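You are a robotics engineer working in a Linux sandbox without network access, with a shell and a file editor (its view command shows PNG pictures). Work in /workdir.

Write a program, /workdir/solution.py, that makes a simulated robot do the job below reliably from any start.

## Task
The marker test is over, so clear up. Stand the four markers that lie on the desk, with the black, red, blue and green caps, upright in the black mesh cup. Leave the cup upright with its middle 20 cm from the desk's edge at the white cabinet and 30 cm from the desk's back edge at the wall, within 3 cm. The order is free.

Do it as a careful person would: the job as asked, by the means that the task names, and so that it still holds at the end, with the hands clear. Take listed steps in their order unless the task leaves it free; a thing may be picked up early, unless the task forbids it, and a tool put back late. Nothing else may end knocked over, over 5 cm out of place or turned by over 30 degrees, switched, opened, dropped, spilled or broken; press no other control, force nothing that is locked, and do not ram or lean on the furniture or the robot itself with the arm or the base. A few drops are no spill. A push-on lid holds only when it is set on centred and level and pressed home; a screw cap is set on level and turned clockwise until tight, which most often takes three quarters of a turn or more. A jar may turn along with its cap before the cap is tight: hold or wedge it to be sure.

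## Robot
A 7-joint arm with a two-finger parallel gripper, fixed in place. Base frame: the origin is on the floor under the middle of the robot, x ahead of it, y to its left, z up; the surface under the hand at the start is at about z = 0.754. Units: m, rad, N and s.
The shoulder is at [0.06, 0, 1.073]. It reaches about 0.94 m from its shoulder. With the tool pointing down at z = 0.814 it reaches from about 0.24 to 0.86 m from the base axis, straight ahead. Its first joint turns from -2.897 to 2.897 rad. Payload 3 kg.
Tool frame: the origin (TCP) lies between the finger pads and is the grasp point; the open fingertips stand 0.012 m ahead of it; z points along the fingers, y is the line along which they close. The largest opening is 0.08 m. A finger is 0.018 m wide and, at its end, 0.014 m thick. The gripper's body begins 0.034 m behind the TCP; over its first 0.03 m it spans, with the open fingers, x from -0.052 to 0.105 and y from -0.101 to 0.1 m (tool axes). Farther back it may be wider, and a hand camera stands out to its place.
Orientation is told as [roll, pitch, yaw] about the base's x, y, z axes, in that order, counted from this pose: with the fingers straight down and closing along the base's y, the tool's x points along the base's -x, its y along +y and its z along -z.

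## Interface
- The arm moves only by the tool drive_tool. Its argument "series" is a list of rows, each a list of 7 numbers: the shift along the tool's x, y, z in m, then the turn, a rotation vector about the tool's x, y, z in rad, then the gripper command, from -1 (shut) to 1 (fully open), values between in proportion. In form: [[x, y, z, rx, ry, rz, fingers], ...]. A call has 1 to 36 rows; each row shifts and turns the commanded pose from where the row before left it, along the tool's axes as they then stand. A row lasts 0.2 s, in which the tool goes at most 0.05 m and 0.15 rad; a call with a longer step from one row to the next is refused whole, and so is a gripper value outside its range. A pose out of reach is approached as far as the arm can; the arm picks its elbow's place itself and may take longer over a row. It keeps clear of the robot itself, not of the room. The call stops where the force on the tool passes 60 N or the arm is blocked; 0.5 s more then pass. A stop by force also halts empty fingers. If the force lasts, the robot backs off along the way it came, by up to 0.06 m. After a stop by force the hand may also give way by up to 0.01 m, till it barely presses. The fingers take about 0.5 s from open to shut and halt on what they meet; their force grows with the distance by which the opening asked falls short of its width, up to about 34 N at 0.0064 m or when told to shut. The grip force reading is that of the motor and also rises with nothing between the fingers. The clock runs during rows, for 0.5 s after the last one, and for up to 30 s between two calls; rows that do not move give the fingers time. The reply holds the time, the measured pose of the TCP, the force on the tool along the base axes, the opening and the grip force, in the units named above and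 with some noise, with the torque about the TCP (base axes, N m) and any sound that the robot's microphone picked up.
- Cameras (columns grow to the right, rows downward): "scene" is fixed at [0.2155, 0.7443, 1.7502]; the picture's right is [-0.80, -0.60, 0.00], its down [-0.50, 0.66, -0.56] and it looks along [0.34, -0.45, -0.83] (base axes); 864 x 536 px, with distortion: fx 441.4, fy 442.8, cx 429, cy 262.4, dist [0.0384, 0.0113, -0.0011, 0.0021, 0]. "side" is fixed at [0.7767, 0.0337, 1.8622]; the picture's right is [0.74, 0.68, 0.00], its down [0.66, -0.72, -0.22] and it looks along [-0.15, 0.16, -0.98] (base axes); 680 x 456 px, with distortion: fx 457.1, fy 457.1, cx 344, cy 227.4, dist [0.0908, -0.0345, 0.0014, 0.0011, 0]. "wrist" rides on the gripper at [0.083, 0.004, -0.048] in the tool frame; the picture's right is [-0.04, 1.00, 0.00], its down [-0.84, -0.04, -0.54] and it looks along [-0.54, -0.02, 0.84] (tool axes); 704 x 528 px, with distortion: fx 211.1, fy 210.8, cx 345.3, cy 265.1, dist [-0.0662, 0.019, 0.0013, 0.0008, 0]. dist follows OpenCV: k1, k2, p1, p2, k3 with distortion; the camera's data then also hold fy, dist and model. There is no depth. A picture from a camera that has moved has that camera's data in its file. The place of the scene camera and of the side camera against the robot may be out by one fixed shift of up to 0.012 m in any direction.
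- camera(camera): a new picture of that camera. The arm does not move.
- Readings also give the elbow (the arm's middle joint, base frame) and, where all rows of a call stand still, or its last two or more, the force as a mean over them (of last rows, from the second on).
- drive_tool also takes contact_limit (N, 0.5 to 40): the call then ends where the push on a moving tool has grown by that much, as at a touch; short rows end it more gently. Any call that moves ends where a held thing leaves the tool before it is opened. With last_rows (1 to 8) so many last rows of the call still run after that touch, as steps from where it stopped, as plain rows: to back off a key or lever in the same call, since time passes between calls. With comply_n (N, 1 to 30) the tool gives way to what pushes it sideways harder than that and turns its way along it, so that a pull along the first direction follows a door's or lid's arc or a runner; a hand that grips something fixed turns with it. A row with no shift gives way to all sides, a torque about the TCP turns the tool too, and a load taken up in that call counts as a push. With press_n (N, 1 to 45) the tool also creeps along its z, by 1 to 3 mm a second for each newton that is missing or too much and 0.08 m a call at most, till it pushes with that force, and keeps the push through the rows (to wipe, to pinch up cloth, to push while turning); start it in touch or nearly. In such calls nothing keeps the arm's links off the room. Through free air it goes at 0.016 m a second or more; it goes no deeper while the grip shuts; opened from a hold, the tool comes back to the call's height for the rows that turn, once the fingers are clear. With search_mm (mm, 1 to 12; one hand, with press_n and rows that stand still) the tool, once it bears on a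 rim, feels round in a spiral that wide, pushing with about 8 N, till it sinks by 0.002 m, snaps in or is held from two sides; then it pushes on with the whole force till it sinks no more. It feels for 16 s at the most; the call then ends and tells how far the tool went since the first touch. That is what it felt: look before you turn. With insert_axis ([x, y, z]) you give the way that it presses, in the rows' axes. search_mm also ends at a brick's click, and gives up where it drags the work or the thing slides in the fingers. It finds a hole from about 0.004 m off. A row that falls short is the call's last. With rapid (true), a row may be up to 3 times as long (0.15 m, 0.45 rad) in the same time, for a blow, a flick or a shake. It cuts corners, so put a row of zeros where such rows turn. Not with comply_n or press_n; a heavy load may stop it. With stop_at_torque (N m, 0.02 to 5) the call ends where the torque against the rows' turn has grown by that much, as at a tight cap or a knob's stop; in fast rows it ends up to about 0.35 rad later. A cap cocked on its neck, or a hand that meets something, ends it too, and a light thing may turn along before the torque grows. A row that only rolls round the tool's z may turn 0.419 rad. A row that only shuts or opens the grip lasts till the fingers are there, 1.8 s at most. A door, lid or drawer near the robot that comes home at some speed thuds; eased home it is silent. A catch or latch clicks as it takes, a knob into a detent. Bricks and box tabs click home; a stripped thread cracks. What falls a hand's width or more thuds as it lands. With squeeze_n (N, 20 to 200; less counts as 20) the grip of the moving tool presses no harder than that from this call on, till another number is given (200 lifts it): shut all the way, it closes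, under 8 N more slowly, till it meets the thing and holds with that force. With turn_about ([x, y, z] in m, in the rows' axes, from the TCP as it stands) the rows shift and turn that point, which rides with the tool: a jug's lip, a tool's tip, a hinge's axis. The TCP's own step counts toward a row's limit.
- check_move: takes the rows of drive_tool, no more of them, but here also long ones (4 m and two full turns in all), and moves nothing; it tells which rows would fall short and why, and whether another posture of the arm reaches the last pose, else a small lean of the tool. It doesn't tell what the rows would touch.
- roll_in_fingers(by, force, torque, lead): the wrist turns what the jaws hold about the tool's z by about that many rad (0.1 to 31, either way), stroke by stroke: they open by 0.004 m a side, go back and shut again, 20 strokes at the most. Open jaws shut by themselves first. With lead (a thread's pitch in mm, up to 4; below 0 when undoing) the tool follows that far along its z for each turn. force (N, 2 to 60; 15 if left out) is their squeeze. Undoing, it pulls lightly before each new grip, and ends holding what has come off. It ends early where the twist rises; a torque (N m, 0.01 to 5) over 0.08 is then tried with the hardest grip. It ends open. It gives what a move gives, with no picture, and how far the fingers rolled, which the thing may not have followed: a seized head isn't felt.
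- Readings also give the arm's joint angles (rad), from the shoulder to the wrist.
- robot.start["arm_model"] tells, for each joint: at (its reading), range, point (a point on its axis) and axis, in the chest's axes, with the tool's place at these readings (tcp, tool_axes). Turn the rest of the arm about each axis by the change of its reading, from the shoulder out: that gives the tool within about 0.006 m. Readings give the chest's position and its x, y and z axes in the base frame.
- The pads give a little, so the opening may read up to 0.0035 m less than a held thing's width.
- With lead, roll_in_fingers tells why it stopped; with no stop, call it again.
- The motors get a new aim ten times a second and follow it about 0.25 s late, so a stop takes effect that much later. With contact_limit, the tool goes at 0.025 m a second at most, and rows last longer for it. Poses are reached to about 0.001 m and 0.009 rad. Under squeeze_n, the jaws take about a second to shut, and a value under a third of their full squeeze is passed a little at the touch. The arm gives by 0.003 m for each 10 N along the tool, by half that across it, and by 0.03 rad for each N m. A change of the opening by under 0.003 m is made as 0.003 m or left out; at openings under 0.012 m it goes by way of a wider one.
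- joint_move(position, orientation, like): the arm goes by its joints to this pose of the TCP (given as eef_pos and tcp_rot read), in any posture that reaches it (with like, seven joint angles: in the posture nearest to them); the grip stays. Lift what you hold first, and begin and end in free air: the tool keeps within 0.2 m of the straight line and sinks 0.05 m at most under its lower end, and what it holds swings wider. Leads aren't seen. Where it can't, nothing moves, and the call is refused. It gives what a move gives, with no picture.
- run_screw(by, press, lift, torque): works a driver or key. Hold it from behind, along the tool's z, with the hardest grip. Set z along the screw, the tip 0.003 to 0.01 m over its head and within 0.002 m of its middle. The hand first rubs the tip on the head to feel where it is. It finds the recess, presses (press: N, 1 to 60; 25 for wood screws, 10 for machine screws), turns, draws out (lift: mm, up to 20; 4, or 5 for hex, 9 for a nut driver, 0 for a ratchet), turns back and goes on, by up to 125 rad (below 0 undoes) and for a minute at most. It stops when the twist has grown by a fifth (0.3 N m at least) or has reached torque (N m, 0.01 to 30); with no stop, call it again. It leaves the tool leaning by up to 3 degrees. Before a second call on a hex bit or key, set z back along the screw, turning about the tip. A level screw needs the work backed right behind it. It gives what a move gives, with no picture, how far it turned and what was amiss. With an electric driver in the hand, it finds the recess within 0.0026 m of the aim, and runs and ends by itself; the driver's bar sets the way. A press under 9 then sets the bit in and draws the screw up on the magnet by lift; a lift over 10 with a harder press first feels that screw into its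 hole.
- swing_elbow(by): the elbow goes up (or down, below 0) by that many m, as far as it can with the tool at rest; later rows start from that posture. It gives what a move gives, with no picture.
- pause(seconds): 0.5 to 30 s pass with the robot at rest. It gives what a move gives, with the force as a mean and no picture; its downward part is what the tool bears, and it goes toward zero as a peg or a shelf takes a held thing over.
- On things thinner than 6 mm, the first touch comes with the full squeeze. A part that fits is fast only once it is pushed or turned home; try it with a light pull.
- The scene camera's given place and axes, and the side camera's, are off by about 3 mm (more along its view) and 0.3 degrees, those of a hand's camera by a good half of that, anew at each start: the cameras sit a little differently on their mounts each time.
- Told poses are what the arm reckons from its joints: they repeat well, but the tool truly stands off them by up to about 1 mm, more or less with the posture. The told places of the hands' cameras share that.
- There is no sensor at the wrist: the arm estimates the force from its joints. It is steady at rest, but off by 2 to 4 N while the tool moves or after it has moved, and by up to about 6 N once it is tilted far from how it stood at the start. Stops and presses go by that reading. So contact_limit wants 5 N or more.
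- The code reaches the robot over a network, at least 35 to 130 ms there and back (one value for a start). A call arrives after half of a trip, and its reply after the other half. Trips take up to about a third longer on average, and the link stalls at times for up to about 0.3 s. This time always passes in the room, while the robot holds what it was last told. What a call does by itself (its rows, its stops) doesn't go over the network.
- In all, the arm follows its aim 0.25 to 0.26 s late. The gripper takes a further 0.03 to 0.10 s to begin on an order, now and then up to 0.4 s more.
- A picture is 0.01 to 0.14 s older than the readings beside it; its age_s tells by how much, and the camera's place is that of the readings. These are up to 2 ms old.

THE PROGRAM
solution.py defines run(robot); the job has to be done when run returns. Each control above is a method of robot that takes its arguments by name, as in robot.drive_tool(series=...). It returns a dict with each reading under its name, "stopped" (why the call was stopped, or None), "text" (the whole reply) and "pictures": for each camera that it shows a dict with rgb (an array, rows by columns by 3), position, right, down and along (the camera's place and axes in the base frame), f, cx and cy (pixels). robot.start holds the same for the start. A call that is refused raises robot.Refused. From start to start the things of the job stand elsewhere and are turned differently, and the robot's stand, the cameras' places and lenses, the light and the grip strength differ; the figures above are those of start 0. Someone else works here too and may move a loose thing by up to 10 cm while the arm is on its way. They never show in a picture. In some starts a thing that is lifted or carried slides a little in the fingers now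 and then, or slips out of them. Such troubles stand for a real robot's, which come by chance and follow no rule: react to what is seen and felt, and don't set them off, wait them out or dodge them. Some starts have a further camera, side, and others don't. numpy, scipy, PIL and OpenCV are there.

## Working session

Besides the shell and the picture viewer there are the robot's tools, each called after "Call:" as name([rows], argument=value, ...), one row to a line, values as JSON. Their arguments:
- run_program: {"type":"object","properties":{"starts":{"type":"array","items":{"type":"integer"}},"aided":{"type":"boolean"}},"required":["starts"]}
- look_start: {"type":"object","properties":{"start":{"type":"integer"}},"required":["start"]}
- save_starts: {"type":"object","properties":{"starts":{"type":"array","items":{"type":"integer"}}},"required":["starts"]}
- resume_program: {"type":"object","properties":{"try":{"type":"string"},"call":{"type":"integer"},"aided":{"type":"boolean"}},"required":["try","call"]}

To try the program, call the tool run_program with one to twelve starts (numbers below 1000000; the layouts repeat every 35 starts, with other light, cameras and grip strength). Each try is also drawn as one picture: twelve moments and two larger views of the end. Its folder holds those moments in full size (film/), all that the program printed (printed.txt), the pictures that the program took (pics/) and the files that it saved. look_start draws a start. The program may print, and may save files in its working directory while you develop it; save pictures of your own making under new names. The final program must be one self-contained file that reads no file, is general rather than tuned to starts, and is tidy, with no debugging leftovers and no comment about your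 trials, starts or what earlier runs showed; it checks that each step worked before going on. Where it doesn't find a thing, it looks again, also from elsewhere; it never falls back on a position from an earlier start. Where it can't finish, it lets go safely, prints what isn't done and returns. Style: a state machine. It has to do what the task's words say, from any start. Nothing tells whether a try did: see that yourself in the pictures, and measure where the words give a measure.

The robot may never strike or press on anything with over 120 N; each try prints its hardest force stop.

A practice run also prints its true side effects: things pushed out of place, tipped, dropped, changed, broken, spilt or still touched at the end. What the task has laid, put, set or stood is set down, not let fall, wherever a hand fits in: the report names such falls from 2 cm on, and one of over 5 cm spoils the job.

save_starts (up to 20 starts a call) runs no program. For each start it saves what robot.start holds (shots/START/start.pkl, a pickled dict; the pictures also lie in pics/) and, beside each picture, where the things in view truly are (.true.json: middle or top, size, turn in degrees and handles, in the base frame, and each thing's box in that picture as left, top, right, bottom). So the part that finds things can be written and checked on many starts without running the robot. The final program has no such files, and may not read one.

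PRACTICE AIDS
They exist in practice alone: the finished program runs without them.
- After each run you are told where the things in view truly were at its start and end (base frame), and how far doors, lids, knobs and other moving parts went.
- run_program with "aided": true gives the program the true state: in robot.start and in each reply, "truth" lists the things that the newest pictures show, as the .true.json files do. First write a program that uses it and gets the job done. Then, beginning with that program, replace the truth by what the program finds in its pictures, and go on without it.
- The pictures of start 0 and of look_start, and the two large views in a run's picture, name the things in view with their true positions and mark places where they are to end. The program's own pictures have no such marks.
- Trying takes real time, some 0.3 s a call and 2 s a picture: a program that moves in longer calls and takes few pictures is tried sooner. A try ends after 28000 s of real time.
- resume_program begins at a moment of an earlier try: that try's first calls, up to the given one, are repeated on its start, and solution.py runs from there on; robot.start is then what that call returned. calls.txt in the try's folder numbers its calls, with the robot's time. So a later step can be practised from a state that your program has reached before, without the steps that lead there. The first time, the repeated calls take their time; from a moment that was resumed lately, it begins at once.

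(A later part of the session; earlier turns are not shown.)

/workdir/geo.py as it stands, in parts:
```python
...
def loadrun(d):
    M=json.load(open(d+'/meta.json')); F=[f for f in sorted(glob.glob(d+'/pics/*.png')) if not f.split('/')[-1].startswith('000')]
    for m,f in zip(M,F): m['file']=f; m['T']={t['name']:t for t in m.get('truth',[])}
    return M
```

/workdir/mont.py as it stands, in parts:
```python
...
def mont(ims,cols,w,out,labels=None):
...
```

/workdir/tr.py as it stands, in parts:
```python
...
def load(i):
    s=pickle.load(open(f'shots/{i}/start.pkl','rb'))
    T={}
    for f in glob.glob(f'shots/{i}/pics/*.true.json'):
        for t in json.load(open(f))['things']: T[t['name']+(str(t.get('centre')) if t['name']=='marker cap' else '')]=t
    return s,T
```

```bash
cd /workdir && cat src/2_vision.py
```

```text
# ---------------------------------------------------------------------------------------------
# Seeing
# ---------------------------------------------------------------------------------------------

class View:
    """An undistorted picture with its camera, and its colours measured against the desk's wood."""

    def __init__(self, picture, hidden_by=()):
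        self.eye = np.asarray(picture["position"], float)
        self.axes = np.array([picture["right"], picture["down"], picture["along"]], float).T
        self.focal = np.array([picture["f"], picture.get("fy", picture["f"])], float)
        self.centre = np.array([picture["cx"], picture["cy"]], float)
        rgb = np.asarray(picture["rgb"], np.float32)
        matrix = np.vstack([np.c_[np.diag(self.focal), self.centre], UP])
        maps = cv2.initUndistortRectifyMap(matrix, np.asarray(picture.get("dist", np.zeros(5)), float),
                                           None, matrix, rgb.shape[1::-1], cv2.CV_32FC1)
        self.visible = cv2.remap(np.ones(rgb.shape[:2], np.float32), *maps, cv2.INTER_NEAREST)
        for corners in hidden_by:
            pixels = self.project(corners)
            pixels = pixels[np.abs(pixels).max(axis=1) < 2e4]
            if len(pixels) > 2:
                cv2.fillConvexPoly(self.visible, cv2.convexHull(pixels.astype(np.int32)), 0)
        self.visible = cv2.erode(self.visible, np.ones((5, 5)), borderValue=0)
        rgb = cv2.remap(rgb, *maps, cv2.INTER_LINEAR, borderMode=cv2.BORDER_REPLICATE)
        self.classify(cv2.GaussianBlur(rgb, (0, 0), 0.7) + 3)

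    def classify(self, rgb):
        red, green, blue = cv2.split(rgb)
        logs = np.log(np.stack([red / green, (red + green) / (2 * blue), (red + green + blue) / 3]))
        plain = logs[:, (np.abs(logs[0]) < 0.3) & (logs[2] > np.median(logs[2]) - 0.5) & (self.visible > 0)]
        wood = plain[:, plain[1] > np.percentile(plain[1], 95) - 0.18]
        reference = [np.median(wood[0]), np.median(wood[1]), np.percentile(wood[2], 70)]
        self.redness, self.yellowness, self.light = logs - np.float32(reference)[:, None, None]
        self.caps = {"red": ramp(self.redness, 0.25, 0.6),
                     "green": ramp(self.redness, -0.25, -0.55) * ramp(self.yellowness, -0.9, -0.65),
                     "blue": ramp(self.yellowness, -0.65, -0.95)}
        colourless = 1 - np.max(list(self.caps.values()), axis=0)
        woody = ramp(self.yellowness, -0.27, -0.1)
        self.caps["black"] = ramp(self.light + 0.6 * woody, -0.6, -1.1) * colourless
        self.wood = woody * colourless * ramp(self.light, -1.7, -1.2)
        self.white = (1 - woody) * colourless * ramp(self.light, -1.3, -0.6)

    def project(self, points):
        local = (points - self.eye) @ self.axes
        depth = local[..., 2:]
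        return np.where(depth > 0.002, local[..., :2] / np.maximum(depth, 0.002) * self.focal + self.centre, -1e5)

    def cast(self, pixels, height):
        """Where the rays through these pixels meet a level plane."""
        rays = np.c_[(pixels - self.centre) / self.focal, np.ones(len(pixels))] @ self.axes.T
        return self.eye + rays * ((height - self.eye[2]) / np.minimum(rays[:, 2:], -1e-3))

    def read(self, image, points):
        return read_pixels(image, self.project(points))


def read_pixels(image, pixels):
    return map_coordinates(image, [pixels[..., 1], pixels[..., 0]], order=1, cval=0.0)


def wood_in_plane(view, height, cell=0.004):
    """The wood that a view shows in a level plane: points on it, its border and the border's normals."""
    steps = np.arange(-1.3, 1.3, cell)
    grid = lattice(steps, steps, [height]).reshape(len(steps), len(steps), 3)
    pixels = view.project(grid)
    wood = (read_pixels(view.wood * view.visible, pixels) > 0.5).astype(np.uint8)
    _, patches = cv2.connectedComponents(cv2.morphologyEx(wood, cv2.MORPH_OPEN, np.ones((5, 5))))
    steep = unit(view.eye - grid)[..., 2] > 0.45
    largest = 1 + np.argmax(np.bincount(patches[steep], minlength=2)[1:])
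    wood = cv2.GaussianBlur((patches == largest).astype(np.float32), (0, 0), 2)
    seen = cv2.erode(read_pixels(view.visible, pixels), np.ones((9, 9)), borderValue=0) > 0.99
    border = seen & steep & (np.abs(wood - 0.5) < 0.12)
    normals = -np.stack([*np.gradient(wood), np.zeros_like(wood)], axis=-1)
    return grid[steep & (wood > 0.5)][::17], grid[border], unit(normals[border])


def find_desk(views, height, rough=False):
    """The desk's frame from its edges at the wall and at the cabinet, or None.

    The back edge is the long one away from the robot, and the cabinet is at its right-hand end.
    For a rough answer, the edge at the cabinet may be taken where the wood in view ends.
    """
    wood, border, normals = map(np.concatenate, zip(*(wood_in_plane(view, height) for view in views)))
    if len(wood) < 200:
        return None

    def edge(outward, nearest, farthest):
        facing = border[(normals @ outward > 0.95) & (border @ outward > np.percentile(wood @ outward, 90))]
        counts, bins = np.histogram(facing @ outward, np.arange(nearest, farthest, 0.004))
        peak = bins[np.argmax(gaussian_filter1d(counts.astype(float), 1.5))] + 0.002
        return facing[np.abs(facing @ outward - peak) < 0.009]

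    back, side = max(((edge(level(heading), 0.55, 1.3), edge(level(heading - np.pi / 2), -0.6, 0.7))
                      for heading in np.arange(-np.pi, np.pi, 0.01)),
                     key=lambda edges: len(edges[0]) * (len(edges[1]) + 100))
    if len(back) < 60 or (len(side) < 60 and not rough):
        return None
    spread = back - back.mean(axis=0)
    if len(side) >= 60:
        spread = np.vstack([spread, (side - side.mean(axis=0)) @ turn(UP, np.pi / 2).T])
    outward = np.r_[np.linalg.svd(spread[:, :2], full_matrices=False)[2][1], 0]
    axes = turn(UP, heading_of(outward * np.sign(outward @ back[0])))
    end = np.median(side @ axes[:, 1]) if len(side) >= 60 else np.percentile(wood @ axes[:, 1], 2)
    return Pose(axes @ [np.median(back @ axes[:, 0]), end, height], axes)


def in_work_area(desk, points):
    local = desk.to_local(points)
    return (local[:, 0] > -0.76) & (local[:, 0] < 0) & (local[:, 1] > 0) & (flat_length(points) < 1.1)


def silhouette(view, points):
    """The convex outline of these points in a view: corners, sides and outward normals."""
    pixels = view.project(points)
    corners = pixels[cv2.convexHull(pixels.astype(np.float32), returnPoints=False)[:, 0]]
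    sides = np.roll(corners, -1, axis=0) - corners
    return corners, sides, unit(sides[:, ::-1] * [1, -1])


def edges_near(view, points, reach, contrast):
    """The clearest edge within reach (px) of each of a row of places around a silhouette.

    Returns the edges that were found and the number of places that the view shows.
    """
    corners, sides, normals = silhouette(view, points)
    lengths = np.linalg.norm(sides, axis=1) + 1e-9
    ends = np.cumsum(lengths)
    way = np.linspace(0, ends[-1], 120, endpoint=False)
    side = np.searchsorted(ends, way, side="right")
    starts = corners[side] + sides[side] * (1 - (ends[side] - way) / lengths[side])[:, None]
    offsets = np.arange(-reach - 2, reach + 2.1, 0.25)
    probes = starts[:, None] + normals[side][:, None] * offsets[:, None]
    shown = read_pixels(view.visible, probes) > 0.99

    def step(image):
        return gaussian_filter1d(read_pixels(image, probes), 3, axis=1, order=1, mode="nearest") * 12

    strength = contrast(view, step) * shown
    best = np.argmax(strength * np.exp(-0.5 * (offsets / reach) ** 2), axis=1)
    rows = np.arange(len(best))
    counted = shown[:, len(offsets) // 2]
    return probes[rows, best][counted & (strength[rows, best] > 0.1)], counted.sum()


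def darker_inside(view, step):
    return step(np.exp(0.5 * cv2.morphologyEx(view.light, cv2.MORPH_OPEN, np.ones((5, 5)))))


def other_colour(view, step):
    return np.linalg.norm([step(view.redness), step(view.yellowness), 0.15 * step(view.light)], axis=0)


def fit_outline(views, shape, guess, spread, reaches, contrast):
    """Adjust the parameters of shape() until its silhouettes lie on edges in the views.

    spread tells how far each parameter may be off, reaches (m) how far to look in each round.
    Returns the parameters and the share of the shown outline that an edge confirms.
    """
    guess, spread = np.asarray(guess, float), np.asarray(spread, float)
    change = np.zeros(len(guess))
    scales = [view.focal[0] / np.linalg.norm(shape(guess).mean(axis=0) - view.eye) for view in views]

    def misses(change, found):
        points = shape(guess + change * spread)
        for view, (edges, _) in zip(views, found):
            corners, _, normals = silhouette(view, points)
            yield (edges @ normals.T - np.sum(corners * normals, axis=1)).max(axis=1)

    for reach in reaches:
        found = [edges_near(view, shape(guess + change * spread), max(2.0, reach * scale), contrast)
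                 for view, scale in zip(views, scales)]
        change = least_squares(lambda c: np.concatenate([*misses(c, found), c]), change, loss="cauchy",
                               f_scale=max(1.0, reach * max(scales) / 3), max_nfev=25).x
    confirmed = sum(np.sum(np.abs(miss) < max(1.5, 0.0012 * scale))
                    for miss, scale in zip(misses(change, found), scales))
    return guess + change * spread, confirmed / max(50, sum(shown for _, shown in found))


def find_cup(view, desk):
    """The middle of the upright cup's foot, or None."""
    rows, columns = np.nonzero((view.light < -1.2) & (view.visible > 0))
    spots = view.cast(np.c_[columns, rows], desk.place[2])
    spots = spots[in_work_area(desk, spots)]
    if len(spots) == 0:
        return None
    spots = spots[np.unique(np.round(spots / 0.006), axis=0, return_index=True)[1]]
    circle = level(np.arange(12) * np.pi / 6)
    body = spots[:, None] + np.vstack([0.012 * circle, 0.03 * circle, 0.036 * circle + 0.05 * UP,
                                       CUP_MOUTH * circle + 0.097 * UP])
    away = np.arctan2(*(spots - view.eye)[:, 1::-1].T)[:, None]
    around = np.concatenate([spots[:, None] + 0.06 * level(away + angles) + height * UP for height, angles in
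                             ((0.04, [-1.6, 1.6]), (0.07, [-1.6, 1.6]), (0.11, np.linspace(-1.6, 1.6, 6)))], axis=1)
    dark = cv2.GaussianBlur(ramp(view.light, -0.5, -1.5), (0, 0), 1) * view.visible

    def darkness(points, fewest):
        return view.read(dark, points).sum(axis=1) / np.maximum(view.read(view.visible, points).sum(axis=1), fewest)

    scores = darkness(body, 36) - darkness(around, 3)
    if scores.max() < 0.3:
        return None
    rings = Rod(desk.place[2] * UP, UP).rings(CUP_OUTLINE)
    place, confirmed = fit_outline([view], lambda p: rings + np.r_[p, 0], spots[np.argmax(scores), :2],
                                   (0.01, 0.01), (0.012, 0.006, 0.003, 0.002), darker_inside)
    return np.r_[place, desk.place[2]] if confirmed > 0.55 else None


def lying_marker(desk, x, y, heading):
    """A marker that lies on the desk with the middle of its cap at x, y."""
    axis = level(heading)
    return Rod(np.array([x, y, desk.place[2] + MARKER_RADIUS]) - axis * (BARREL_LENGTH + MARKER_LENGTH) / 2, axis)


def find_marker(view, desk, colour):
    """The marker with this cap as it lies on the desk, or None."""
    cap = view.caps[colour] * view.visible
    rows, columns = np.nonzero(cap > 0.4)
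    spots = view.cast(np.c_[columns, rows], desk.place[2] + MARKER_RADIUS)
    spots = spots[in_work_area(desk, spots)]
    spots = spots[np.unique(np.round(spots / 0.003), axis=0, return_index=True)[1]]
    spots = spots[view.read(cap, spots[:, None] + 0.028 * level(np.arange(12) * np.pi / 6)).mean(axis=1) < 0.45]
    if len(spots) == 0:
        return None
    spots = spots[::len(spots) // 600 + 1]
    headings = np.arange(-np.pi, np.pi, 0.05)

    def strip(image, alongs, aside):
        offsets = level(headings)[:, None] * alongs[:, None] + aside * level(headings + np.pi / 2)[:, None]
        return view.read(image, spots[:, None, None] + offsets).mean(axis=2)

    def ridge(image, alongs):
        middle = strip(image, alongs, 0)
        return middle, middle - np.maximum(strip(image, alongs, 0.019), strip(image, alongs, -0.019))

    _, cap_ridge = ridge(cap, np.linspace(-0.013, 0.013, 5))
    barrel, barrel_ridge = ridge(view.white * view.visible, np.linspace(-0.122, -0.022, 11))
    scores = np.minimum(cap_ridge, 1.5 * barrel) + 0.7 * barrel_ridge - 0.3 * strip(cap, np.array([0.027, -0.024]), 0)
    spot, heading = np.unravel_index(np.argmax(scores), scores.shape)
    if scores[spot, heading] < 0.4:
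        return None
    best, confirmed = fit_outline([view], lambda p: lying_marker(desk, *p).rings(MARKER_OUTLINE),
                                  (*spots[spot, :2], headings[heading]), (0.005, 0.005, 0.05),
                                  (0.006, 0.003, 0.002), other_colour)
    return lying_marker(desk, *best) if confirmed > 0.5 else None
```

```bash
cd /workdir && cat solution.py kin.py geo.py t1.py t2.py tr.py mont.py
```

```text
import numpy as np
from scipy.spatial.transform import Rotation as Rot
def rot(axis,a):
    x,y,z=axis; K=np.array([[0,-z,y],[z,0,-x],[-y,x,0]])
    return np.eye(3)+np.sin(a)*K+(1-np.cos(a))*K@K
class Arm:
    def __init__(s,st):
        m=st['arm_model']; s.q0=np.array(m['at']); s.rng=np.array(m['range']); c=np.array(st['chest position'])
        s.pt=np.array(m['point'])+c; s.ax=np.array(m['axis']); s.ax/=np.linalg.norm(s.ax,axis=1)[:,None]
        s.tcp=np.array(m['tcp'])+c; s.R=Rot.from_matrix(np.array(m['tool_axes']).T).as_matrix()
    def fk(s,q):
        R=np.eye(3);t=np.zeros(3);P=[];A=[]
        for i in range(7):
            P.append(R@s.pt[i]+t);A.append(R@s.ax[i])
            r=rot(s.ax[i],q[i]-s.q0[i]); t=t+R@(s.pt[i]-r@s.pt[i]); R=R@r
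        return R@s.tcp+t,R@s.R,np.array(P),np.array(A)
    def ik(s,p,R,q,n=60):
        q=np.array(q,float); mid=s.rng.mean(1)
        for k in range(n):
            t,Rc,P,A=s.fk(q)
            e=np.r_[p-t,0.3*Rot.from_matrix(R@Rc.T).as_rotvec()]
            J=np.vstack([np.cross(A,t-P).T,0.3*A.T])
            Ji=J.T@np.linalg.inv(J@J.T+1e-4*np.eye(6))
            z=np.zeros(7); z[2]=-0.2*q[2]*(k<n-15)
            dq=Ji@e+z-Ji@J@z
            q=np.clip(q+dq*min(1,0.4/(abs(dq).max()+1e-9)),s.rng[:,0],s.rng[:,1])
        return q,np.linalg.norm(e)
R0=np.diag([-1.,1,-1])
def hand(head,tilt,flip=False):
    return rot([0,0,1],head)@rot([0,1,0],-tilt)@R0@rot([0,0,1],np.pi*flip)
UP=np.array([0,0,1.])
def rpy(R): return Rot.from_matrix(R@R0.T).as_euler('xyz').tolist()
def Rof(r): return Rot.from_euler('xyz',r['tcp_rot']).as_matrix()@R0
def dirv(h): return np.array([np.cos(h),np.sin(h),0])
class M:
    def __init__(s,robot):
        s.robot=robot; s.r=robot.start; s.a=Arm(s.r); s.g=1; s.T={}; s.note(s.r)
    def note(s,r,tag=None):
        for t in r.get('truth',[]): s.T[t['name']]=t
        if 'eef_pos' in r:
            s.r=r
            if tag: print(tag,r['time_s'],r['eef_pos'],'F',r['force'],'w',r['width'],r['grasp_force'],'q',r['joint angles'],r['stopped'],[ (k,v) for k,v in r.items() if k not in s.robot.start and not k.startswith('joints')])
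    def pose(s): return np.array(s.r['eef_pos']),Rof(s.r)
    def jm(s,p,R,tag='jm'):
        hg=np.arctan2(p[1],p[0]-.06); b=None; a=s.a
        for j5,j7 in [(-1.3,-1),(-1.3,1.5),(1.3,-2),(1.3,1),(0,0),(0,-3)]:
            q,e=a.ik(p,R,[hg,0.6,0,1.7,j5,0.8,j7],40)
            if e<1e-4:
                m=np.minimum(q-a.rng[:,0],a.rng[:,1]-q).min()
                if b is None or m-0.3*abs(q[2])>b[0]: b=(m-0.3*abs(q[2]),q)
        s.note(s.robot.joint_move(position=list(p),orientation=rpy(R),like=b[1].tolist()),tag)
    def line(s,p,R=None,step=0.02,tag='line',**k):
        p0,Rc=s.pose(); R=Rc if R is None else R
        w=Rot.from_matrix(Rc.T@R).as_rotvec(); n=max(1,int(np.ceil(max(np.linalg.norm(p-p0)/step,np.linalg.norm(w)/0.1))))
        rows=[]
        for i in range(n):
            rows.append([*(Rc.T@(p-p0)/n),*(w/n),s.g]); Rc=Rc@Rot.from_rotvec(w/n).as_matrix()
        s.note(s.robot.drive_tool(series=[[float(x) for x in r] for r in rows],**k),tag)
        print('    err',(s.pose()[0]-p)*1000,Rot.from_matrix(s.pose()[1]@R.T).as_rotvec())
    def grip(s,w):
        s.g=w/0.04-1; s.note(s.robot.drive_tool(series=[[0]*6+[s.g]]),'grip')
    def pic(s,tag,*c):
        for x in c or ['wrist']:
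            r=s.robot.camera(camera=x); s.note(r)
            META.append(dict(tag=tag,cam=x,truth=r['truth'],pos=s.r['eef_pos'],rot=s.r['tcp_rot'],width=s.r['width']))
        json.dump(META,open('meta.json','w'))
        print('  PIC',tag,[(k[:5],v.get('centre'),v.get('tilt'),v.get('yaw')) for k,v in s.T.items() if k==s.cur or (k in s.old and 'centre' in v and k!='marker cap' and np.linalg.norm(np.subtract(v['centre'],s.old[k]['centre']))>0.002)])
        s.old=dict(s.T)
import json
META=[]
def run(robot):
    np.set_printoptions(precision=4,suppress=True,linewidth=200)
    m=M(robot); m.old=dict(m.T); m.cur='mesh pen cup'; d=m.T['wooden desk']; h=np.radians(d['yaw']+90); z=d['top'][2]
    goal=np.array(d['top'])+rot(UP,h)@[-0.01,-0.22,0]
    hg=np.arctan2(goal[1],goal[0]-.06)
    m.jm(goal-dirv(hg)*0.08+UP*0.35,hand(hg,-0.15)); m.pic('survey')
    def cp():
        c=np.array(m.T['mesh pen cup']['centre']); c[2]=z
        hc=np.arctan2(c[1],c[0]-.06); rr=np.hypot(c[1],c[0]-.06); t=np.clip((rr-0.76)*3.5,0,0.5)
        R=hand(hc,t); return c,R,R[:,1]*0.042+UP*0.089
    c,R,off=cp()
    m.jm(c+off-R[:,2]*0.12,R); m.pic('cup_hover'); c,R,off=cp()
    m.g=-0.25; m.line(c+off-R[:,2]*0.05,R); m.pic('cup_near'); c2=cp()[0]
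    if np.linalg.norm(c2-c)>0.003:
        c,R,off=cp(); m.line(c+off-R[:,2]*0.05,R)
    m.line(c+off,R); m.grip(0); m.pic('cup_grip')
    m.line(c+off+UP*0.015,R)
    m.line(goal+off+UP*0.015,R); m.pic('cup_carried')
    m.line(goal+off-UP*0.004,R,step=0.003,contact_limit=6); m.grip(0.03); m.line(goal+off-R[:,2]*0.1,R); m.pic('cup_down')
    hg-=1.1
    th=np.radians(20)
    for name,(al,la) in zip(['blue','green','black','red'],[(0.007,0.02),(0.007,-0.02),(-0.015,0.02),(-0.015,-0.02)]):
        m.cur=n=name+'-capped marker'
        def mp():
            p=np.array(m.T[n]['centre']); hm=np.radians(m.T[n]['yaw']+90); R=hand(hm,th)
            return p+dirv(hm)*(0.069-0.105)-R[:,2]*0.008,R
        gp,R=mp()
        m.jm(gp+UP*0.14,R); m.pic(name+'_hover'); gp,R=mp()
        m.g=0; m.line(gp+UP*0.05,R); m.pic(name+'_near'); gp2,R=mp()
        if np.linalg.norm(gp2-gp)>0.003:
            gp=gp2; m.line(gp+UP*0.05,R)
        m.line(gp,R); m.grip(0); m.pic(name+'_grip')
        m.line(gp+UP*0.2,R); m.pic(name+'_lifted')
        c=np.array(m.T['mesh pen cup']['centre']); c[2]=z
        R=hand(hg,np.pi/2-th,1); ip=c+dirv(hg)*al+dirv(hg+np.pi/2)*la+UP*(0.004+0.105)-R[:,2]*0.008
        m.jm(ip+UP*0.17,R); m.pic(name+'_over','wrist','scene')
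        if m.r['width']<0.008: continue
        m.line(ip+UP*0.015,R); m.pic(name+'_in')
        m.line(ip-UP*0.006,R,step=0.002,contact_limit=5)
        m.grip(0.024)
        m.line(m.pose()[0]-R[:,2]*0.03,R); m.line(m.pose()[0]+UP*0.08,R); m.pic(name+'_after')
import numpy as np
from scipy.spatial.transform import Rotation as Rot
def rot(axis,a):
    x,y,z=axis; K=np.array([[0,-z,y],[z,0,-x],[-y,x,0]])
    return np.eye(3)+np.sin(a)*K+(1-np.cos(a))*K@K
class Arm:
    def __init__(s,st):
        m=st['arm_model']; s.q0=np.array(m['at']); s.rng=np.array(m['range']); c=np.array(st['chest position'])
        s.pt=np.array(m['point'])+c; s.ax=np.array(m['axis']); s.ax/=np.linalg.norm(s.ax,axis=1)[:,None]
        s.tcp=np.array(m['tcp'])+c; s.R=Rot.from_matrix(np.array(m['tool_axes']).T).as_matrix()
    def fk(s,q):
        R=np.eye(3);t=np.zeros(3);P=[];A=[]
        for i in range(7):
            P.append(R@s.pt[i]+t);A.append(R@s.ax[i])
            r=rot(s.ax[i],q[i]-s.q0[i]); t=t+R@(s.pt[i]-r@s.pt[i]); R=R@r
        return R@s.tcp+t,R@s.R,np.array(P),np.array(A)
    def ik(s,p,R,q,n=60):
        q=np.array(q,float); mid=s.rng.mean(1)
        for k in range(n):
            t,Rc,P,A=s.fk(q)
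            e=np.r_[p-t,0.3*Rot.from_matrix(R@Rc.T).as_rotvec()]
            J=np.vstack([np.cross(A,t-P).T,0.3*A.T])
            Ji=J.T@np.linalg.inv(J@J.T+1e-4*np.eye(6))
            z=np.zeros(7); z[2]=-0.2*q[2]*(k<n-15)
            dq=Ji@e+z-Ji@J@z
            q=np.clip(q+dq*min(1,0.4/(abs(dq).max()+1e-9)),s.rng[:,0],s.rng[:,1])
        return q,np.linalg.norm(e)
R0=np.diag([-1.,1,-1])
def hand(head,tilt,flip=False):
    return rot([0,0,1],head)@rot([0,1,0],-tilt)@R0@rot([0,0,1],np.pi*flip)
import numpy as np,cv2
def project(p,P):
    d=np.asarray(P,float)-p['position']
    z=d@p['along']; zz=np.maximum(z,1e-4)
    x=d@p['right']/zz; y=d@p['down']/zz
    k1,k2,p1,p2,k3=p['dist']; r=x*x+y*y; g=1+r*(k1+r*(k2+r*k3))
    u=p['f']*(x*g+2*p1*x*y+p2*(r+2*x*x))+p['cx']; v=p['fy']*(y*g+p1*(r+2*y*y)+2*p2*x*y)+p['cy']
    return np.stack([np.where(z>0.01,u,-1e4),v],-1)
def deskframe(T):
    d=T['wooden desk']; 
    b=np.array(T['blue-capped marker']['centre']);r=np.array(T['red-capped marker']['centre'])
    a=np.arctan2(*(r-b)[1::-1])-np.arctan2(0.28,0.14)
    R=np.array([[np.cos(a),-np.sin(a),0],[np.sin(a),np.cos(a),0],[0,0,1]])
    return np.array(d['top']),R
def sample(p,P):
    uv=project(p,P).astype(np.float32)
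    return cv2.remap(p['rgb'],uv[...,0],uv[...,1],cv2.INTER_LINEAR)
import json
def loadpic(f):
    p=json.load(open(f.replace('.png','.json')))
    for k in ['position','right','down','along','dist']: p[k]=np.array(p[k])
    p['rgb']=np.ascontiguousarray(cv2.imread(f)[...,::-1]); return p
import glob
def loadrun(d):
    M=json.load(open(d+'/meta.json')); F=[f for f in sorted(glob.glob(d+'/pics/*.png')) if not f.split('/')[-1].startswith('000')]
    for m,f in zip(M,F): m['file']=f; m['T']={t['name']:t for t in m.get('truth',[])}
    return M
import time,sys
exec(open('src/1_base.py').read()+open('src/2_vision.py').read())
from tr import load; import geo
np.set_printoptions(precision=0,suppress=True,linewidth=200)
_f=fit_outline; LAST=[0]
def fit_outline(*a):
    r=_f(*a); LAST[0]=r[1]; return r
def tdesk(T):
    o,R=geo.deskframe(T); return Pose(o+R@[.29,-.42,0],R)
if __name__=='__main__':
  t0=time.time(); E={}
  for i in range(40):
    s,T=load(i); D=tdesk(T)
    for c in ['scene','side']:
        v=View(s['pictures'][c]); d=find_desk([v],0.754,True)
        if d is None: print(i,c,'no desk')
        else:
            e=np.r_[D.to_local(d.place)[:2]*1000,np.degrees(heading_of(D.axes.T@d.axes[:,0]))*10]; E.setdefault('desk',[]).append(e)
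            if abs(e).max()>25: print(i,c,'desk',e)
        LAST[0]=0;p=find_cup(v,D)
        if p is None: print(i,c,'no cup',round(LAST[0],2))
        else: E.setdefault('cup',[]).append(np.r_[(p-T['mesh pen cup']['centre'])[:2]*1000,LAST[0]*100])
        for n in COLOURS:
            LAST[0]=0;m=find_marker(v,D,n)
            if m is None: print(i,c,'no',n,round(LAST[0],2))
            else: E.setdefault(n,[]).append(np.r_[((m.at(.069)-T[n+'-capped marker']['centre'])@D.axes)[:2]*1000,np.degrees(heading_of(-m.axis@D.axes))*10,LAST[0]*100])
  for k,v in E.items(): print(k,*np.percentile(v,[0,10,50,90,100],axis=0).T)
  print(time.time()-t0)
from t1 import *
import t1,glob
exec(open('src/15_hand.py').read())
def mview(m):
    P=Pose(np.array(m['pos']),Rotation.from_euler('xyz',m['rot']).as_matrix()@np.diag([-1.,1,-1]))
    return View(geo.loadpic(m['file']),[P.to_base(s) for s in finger_solids(m['width'])+[PALM]]),P
if __name__=='__main__':
  np.set_printoptions(precision=1,suppress=True,linewidth=200); E={}
  for d in sorted(glob.glob('runs/005*')):
    i=int(d.split('start')[1]); s,T=load(i); D=tdesk(T)
    for m in geo.loadrun(d):
        if m['cam']!='wrist': continue
        tag=m['tag']; c,_,t=tag.partition('_')
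        if t in('grip','lifted','over','in','carried'): continue
        v,P=mview(m)
        if tag=='survey':
            f=find_desk([v],D.place[2])
            if f is None: print(i,'no desk')
            else: E.setdefault('desk',[]).append(np.r_[D.to_local(f.to_base(CUP_GOAL))[:2]*1000,np.degrees(heading_of(D.axes.T@f.axes[:,0]))])
        if (c in('survey','cup') or t=='after') and 'mesh pen cup' in m['T']:
            LAST[0]=0;p=find_cup(v,D); tc=np.r_[m['T']['mesh pen cup']['centre'][:2],D.place[2]]
            if p is None: print(i,tag,'no cup',round(LAST[0],2))
            else:
                E.setdefault('cup_'+t,[]).append(np.r_[(p-tc)[:2]*1000,LAST[0]*100])
                if c=='cup':
                    r=fit_outline([v],lambda q:Rod(q[:3],UP).rings(CUP_OUTLINE+[[0,q[3]],[0,q[4]],[0,q[4]]]),np.r_[tc,0,0],[.002,.002,.00001,.003,.003],(.004,.002,.002),darker_inside)
                    E.setdefault('cupshape',[]).append(np.r_[r[0][3:]*1000,r[1]*100])
        if c in COLOURS and t in('hover','near'):
            LAST[0]=0;r=find_marker(v,D,c)
            if r is None: print(i,tag,'no',round(LAST[0],2))
            else: E.setdefault('m_'+t,[]).append(np.r_[((r.at(.069)-m['T'][c+'-capped marker']['centre'])@D.axes)[:2]*1000,np.degrees(heading_of(-r.axis@D.axes)),LAST[0]*100])
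  for k,v in E.items(): print(k,*np.percentile(v,[0,10,50,90,100],axis=0).T)
import pickle,json,glob,numpy as np
def load(i):
    s=pickle.load(open(f'shots/{i}/start.pkl','rb'))
    T={}
    for f in glob.glob(f'shots/{i}/pics/*.true.json'):
        for t in json.load(open(f))['things']: T[t['name']+(str(t.get('centre')) if t['name']=='marker cap' else '')]=t
    return s,T
import cv2,numpy as np
def mont(ims,cols,w,out,labels=None):
    h=int(w*ims[0].shape[0]/ims[0].shape[1]); L=[]
    for i,im in enumerate(ims):
        im=cv2.resize(im,(w,h),interpolation=cv2.INTER_AREA if w<im.shape[1] else cv2.INTER_CUBIC)
        if labels: cv2.putText(im,str(labels[i]),(5,20),0,0.6,(0,255,255),2)
        L.append(im)
    while len(L)%cols: L.append(np.zeros_like(L[0]))
    cv2.imwrite(out,np.vstack([np.hstack(L[i:i+cols]) for i in range(0,len(L),cols)]))
```

```bash
cd /workdir && cat > /tmp/a.py <<'E'
import sys; sys.path.insert(0,'/workdir')
from geo import *; from mont import *
M=loadrun('runs/005_start1')
L=[m for m in M if m['cam']=='wrist' and (m['tag'] in('survey','cup_hover','cup_near','cup_down') or m['tag'].startswith('green') or m['tag']=='red_after')]
mont([cv2.imread(m['file']) for m in L],4,480,'v/a.png',[m['tag'] for m in L])
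E
python3 /tmp/a.py
```

```text
(no output)
```

View /workdir/v/a.png

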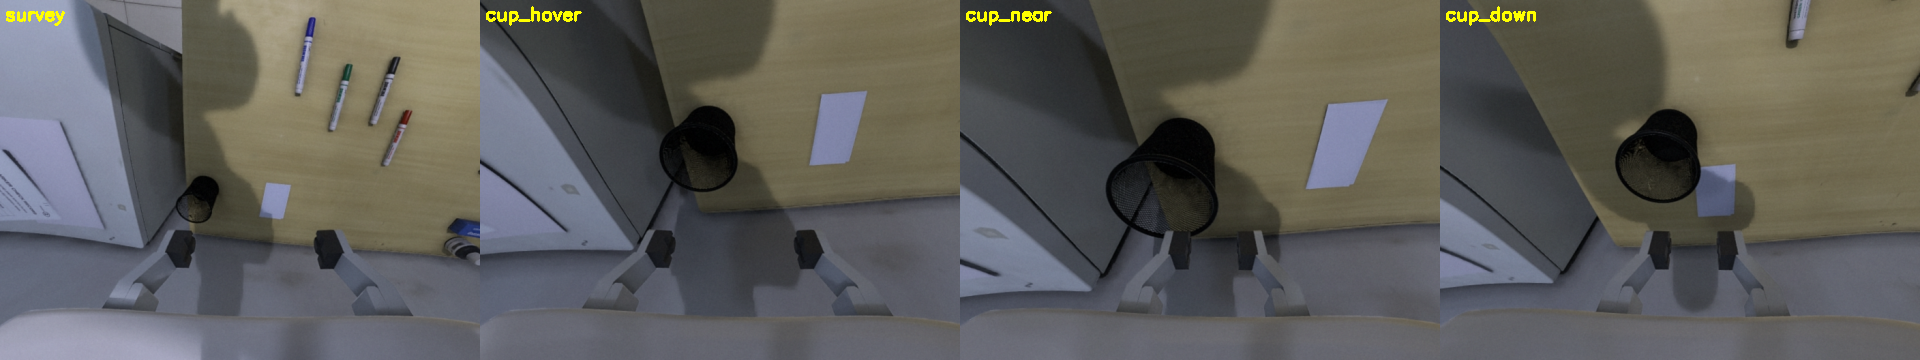

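View /workdir/start0/pics/000_scene.png

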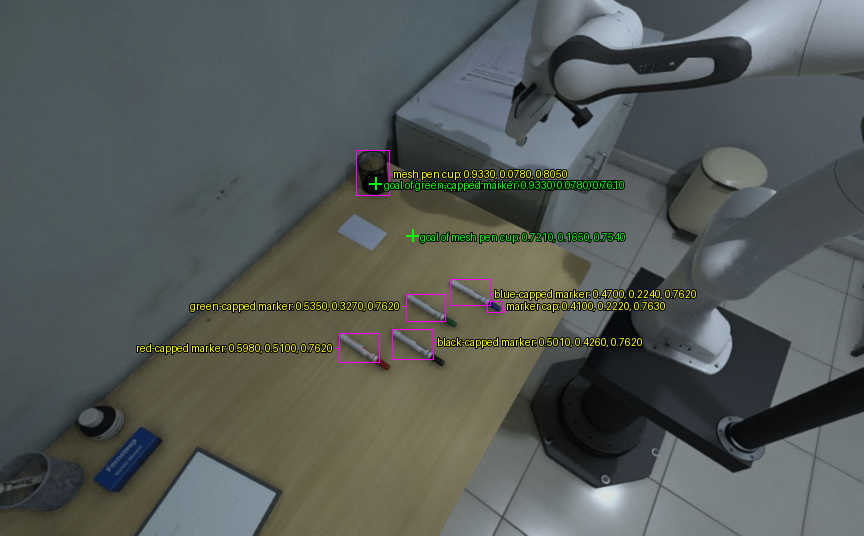

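```bash
cd /workdir && cat > /tmp/a.py <<'E'
import sys; sys.path.insert(0,'/workdir')
from geo import *; from mont import *
M=loadrun('runs/005_start2')
L=[m for m in M if m['cam']=='wrist' and (m['tag'].startswith('green') or m['tag'] in('red_after','red_over','black_over','blue_over','red_in'))]
mont([cv2.imread(m['file']) for m in L],4,480,'v/a.png',[m['tag'] for m in L])
E
python3 /tmp/a.py; python3 -c "
from tr import *
s,T=load(0)
for k,v in T.items(): print(v)
print(s['arm_model'])
"
```

```text
{'name': 'mesh pen cup', 'centre': [0.933, 0.078, 0.805], 'size': [0.089, 0.089, 0.101], 'yaw': 107.0, 'tilt': 0, 'foot_top_z': [0.754, 0.855], 'box': [356, 150, 389, 195]}
{'name': 'wooden desk', 'top': [0.722, 0.385, 0.754], 'size': [0.78, 0.42], 'yaw': -88.0}
{'name': 'black-capped marker', 'centre': [0.501, 0.426, 0.762], 'size': [0.016, 0.016, 0.138], 'yaw': -88.0, 'tilt': 90, 'foot_top_z': [0.754, 0.77], 'box': [392, 329, 433, 359]}
{'name': 'red-capped marker', 'centre': [0.598, 0.51, 0.762], 'size': [0.016, 0.016, 0.138], 'yaw': -88.0, 'tilt': 90, 'foot_top_z': [0.754, 0.77], 'box': [339, 333, 379, 362]}
{'name': 'blue-capped marker', 'centre': [0.47, 0.224, 0.762], 'size': [0.016, 0.016, 0.138], 'yaw': -88.0, 'tilt': 90, 'foot_top_z': [0.754, 0.77], 'box': [450, 279, 490, 305]}
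{'name': 'green-capped marker', 'centre': [0.535, 0.327, 0.762], 'size': [0.016, 0.016, 0.138], 'yaw': -88.0, 'tilt': 90, 'foot_top_z': [0.754, 0.77], 'box': [406, 294, 445, 321]}
{'name': 'marker cap', 'centre': [0.41, 0.222, 0.763], 'size': [0.016, 0.017, 0.034], 'yaw': -88.0, 'tilt': 90, 'foot_top_z': [0.755, 0.771], 'box': [487, 301, 502, 312]}
{'at': [0.01152, -0.35867, 0.00244, 2.29319, 0.00017, 1.2048, 0.01326], 'range': [[-2.86234, 2.86234], [-1.72788, 1.72788], [-2.86234, 2.86234], [0.10472, 3.03687], [-2.86234, 2.86234], [-0.57596, 3.12414], [-3.64774, 2.07694]], 'point': [[0.06, 0.0, 0.0], [0.06, 0.0, 0.0], [-0.0509, -0.0013, 0.2959], [0.0263, -0.0002, 0.3249], [0.4145, 0.0051, 0.2654], [0.4145, 0.0051, 0.2654], [0.5028, 0.0063, 0.1586]], 'axis': [[0.0, 0.0, 1.0], [-0.0116, 0.9999, 0.0], [-0.351, -0.0041, 0.9364], [-0.0138, 0.9999, -0.0009], [0.9345, 0.0126, -0.3557], [-0.0138, 0.9999, -0.0008], [0.0023, -0.0007, -1.0]], 'slides': [False, False, False, False, False, False, False], 'tcp': [0.503, 0.0062, 0.0586], 'tool_axes': [[-1.0, -0.0005, -0.0023], [-0.0005, 1.0, -0.0007], [0.0023, -0.0007, -1.0]]}Traceback (most recent call last):
  File "/tmp/a.py", line 5, in <module>
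    mont([cv2.imread(m['file']) for m in L],4,480,'v/a.png',[m['tag'] for m in L])
    ~~~~^^^^^^^^^^^^^^^^^^^^^^^^^^^^^^^^^^^^^^^^^^^^^^^^^^^^^^^^^^^^^^^^^^^^^^^^^^
  File "/workdir/mont.py", line 3, in mont
    h=int(w*ims[0].shape[0]/ims[0].shape[1]); L=[]
            ~~~^^^
IndexError: list index out of range
```

View /workdir/v/a.png

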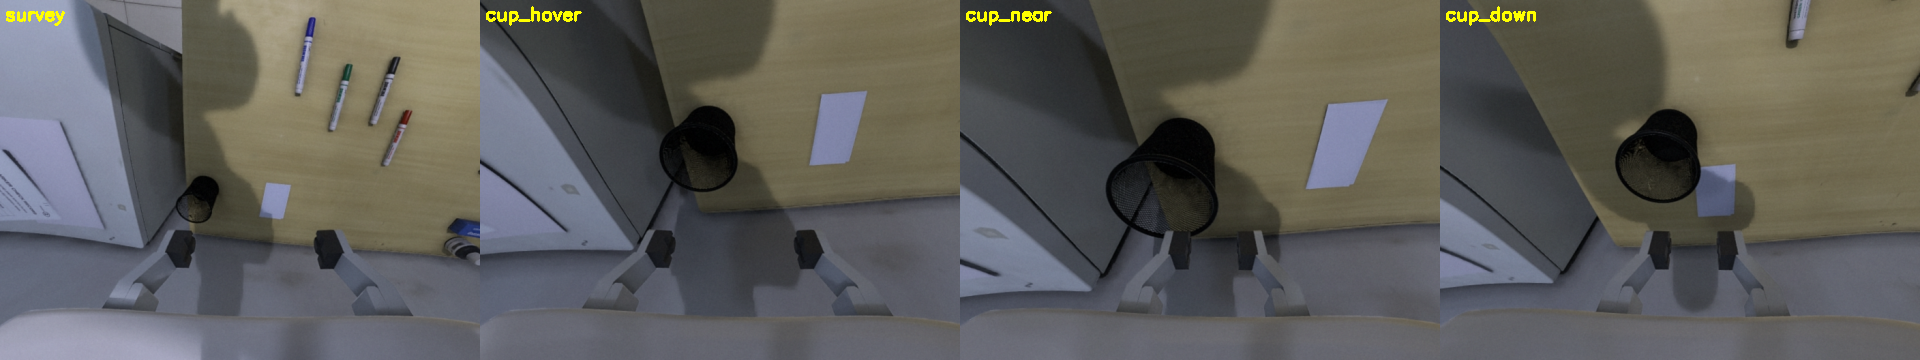

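```bash
cd /workdir && for d in runs/005*; do echo -n "$d $(ls $d/pics/*.png | wc -l); "; done; sed -i 's/005_start2/005_start6/' /tmp/a.py; python3 /tmp/a.py
```

```text
runs/005_start1 13; runs/005_start13 13; runs/005_start18 41; runs/005_start2 13; runs/005_start29 13; runs/005_start3 41; runs/005_start30 13; runs/005_start4 41; runs/005_start5 41; runs/005_start6 13; runs/005_start7 13; runs/005_start8 41; Traceback (most recent call last):
  File "/tmp/a.py", line 5, in <module>
    mont([cv2.imread(m['file']) for m in L],4,480,'v/a.png',[m['tag'] for m in L])
    ~~~~^^^^^^^^^^^^^^^^^^^^^^^^^^^^^^^^^^^^^^^^^^^^^^^^^^^^^^^^^^^^^^^^^^^^^^^^^^
  File "/workdir/mont.py", line 3, in mont
    h=int(w*ims[0].shape[0]/ims[0].shape[1]); L=[]
            ~~~^^^
IndexError: list index out of range
```

View /workdir/v/a.png

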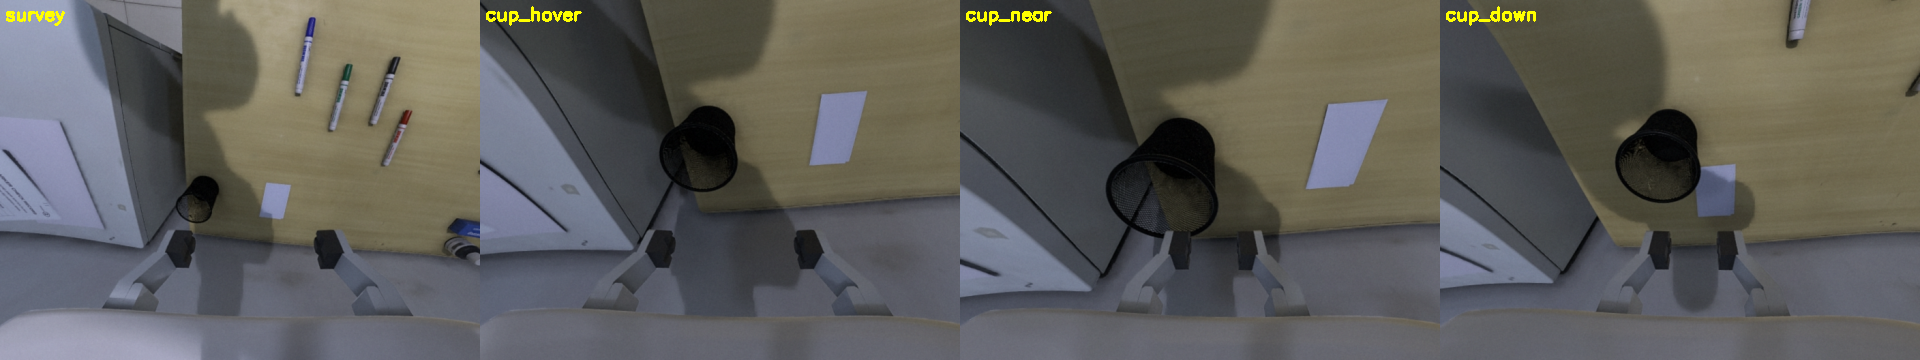

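```bash
cd /workdir && sed -i 's/005_start6/005_start4/' /tmp/a.py; python3 /tmp/a.py
```

```text
(no output)
```

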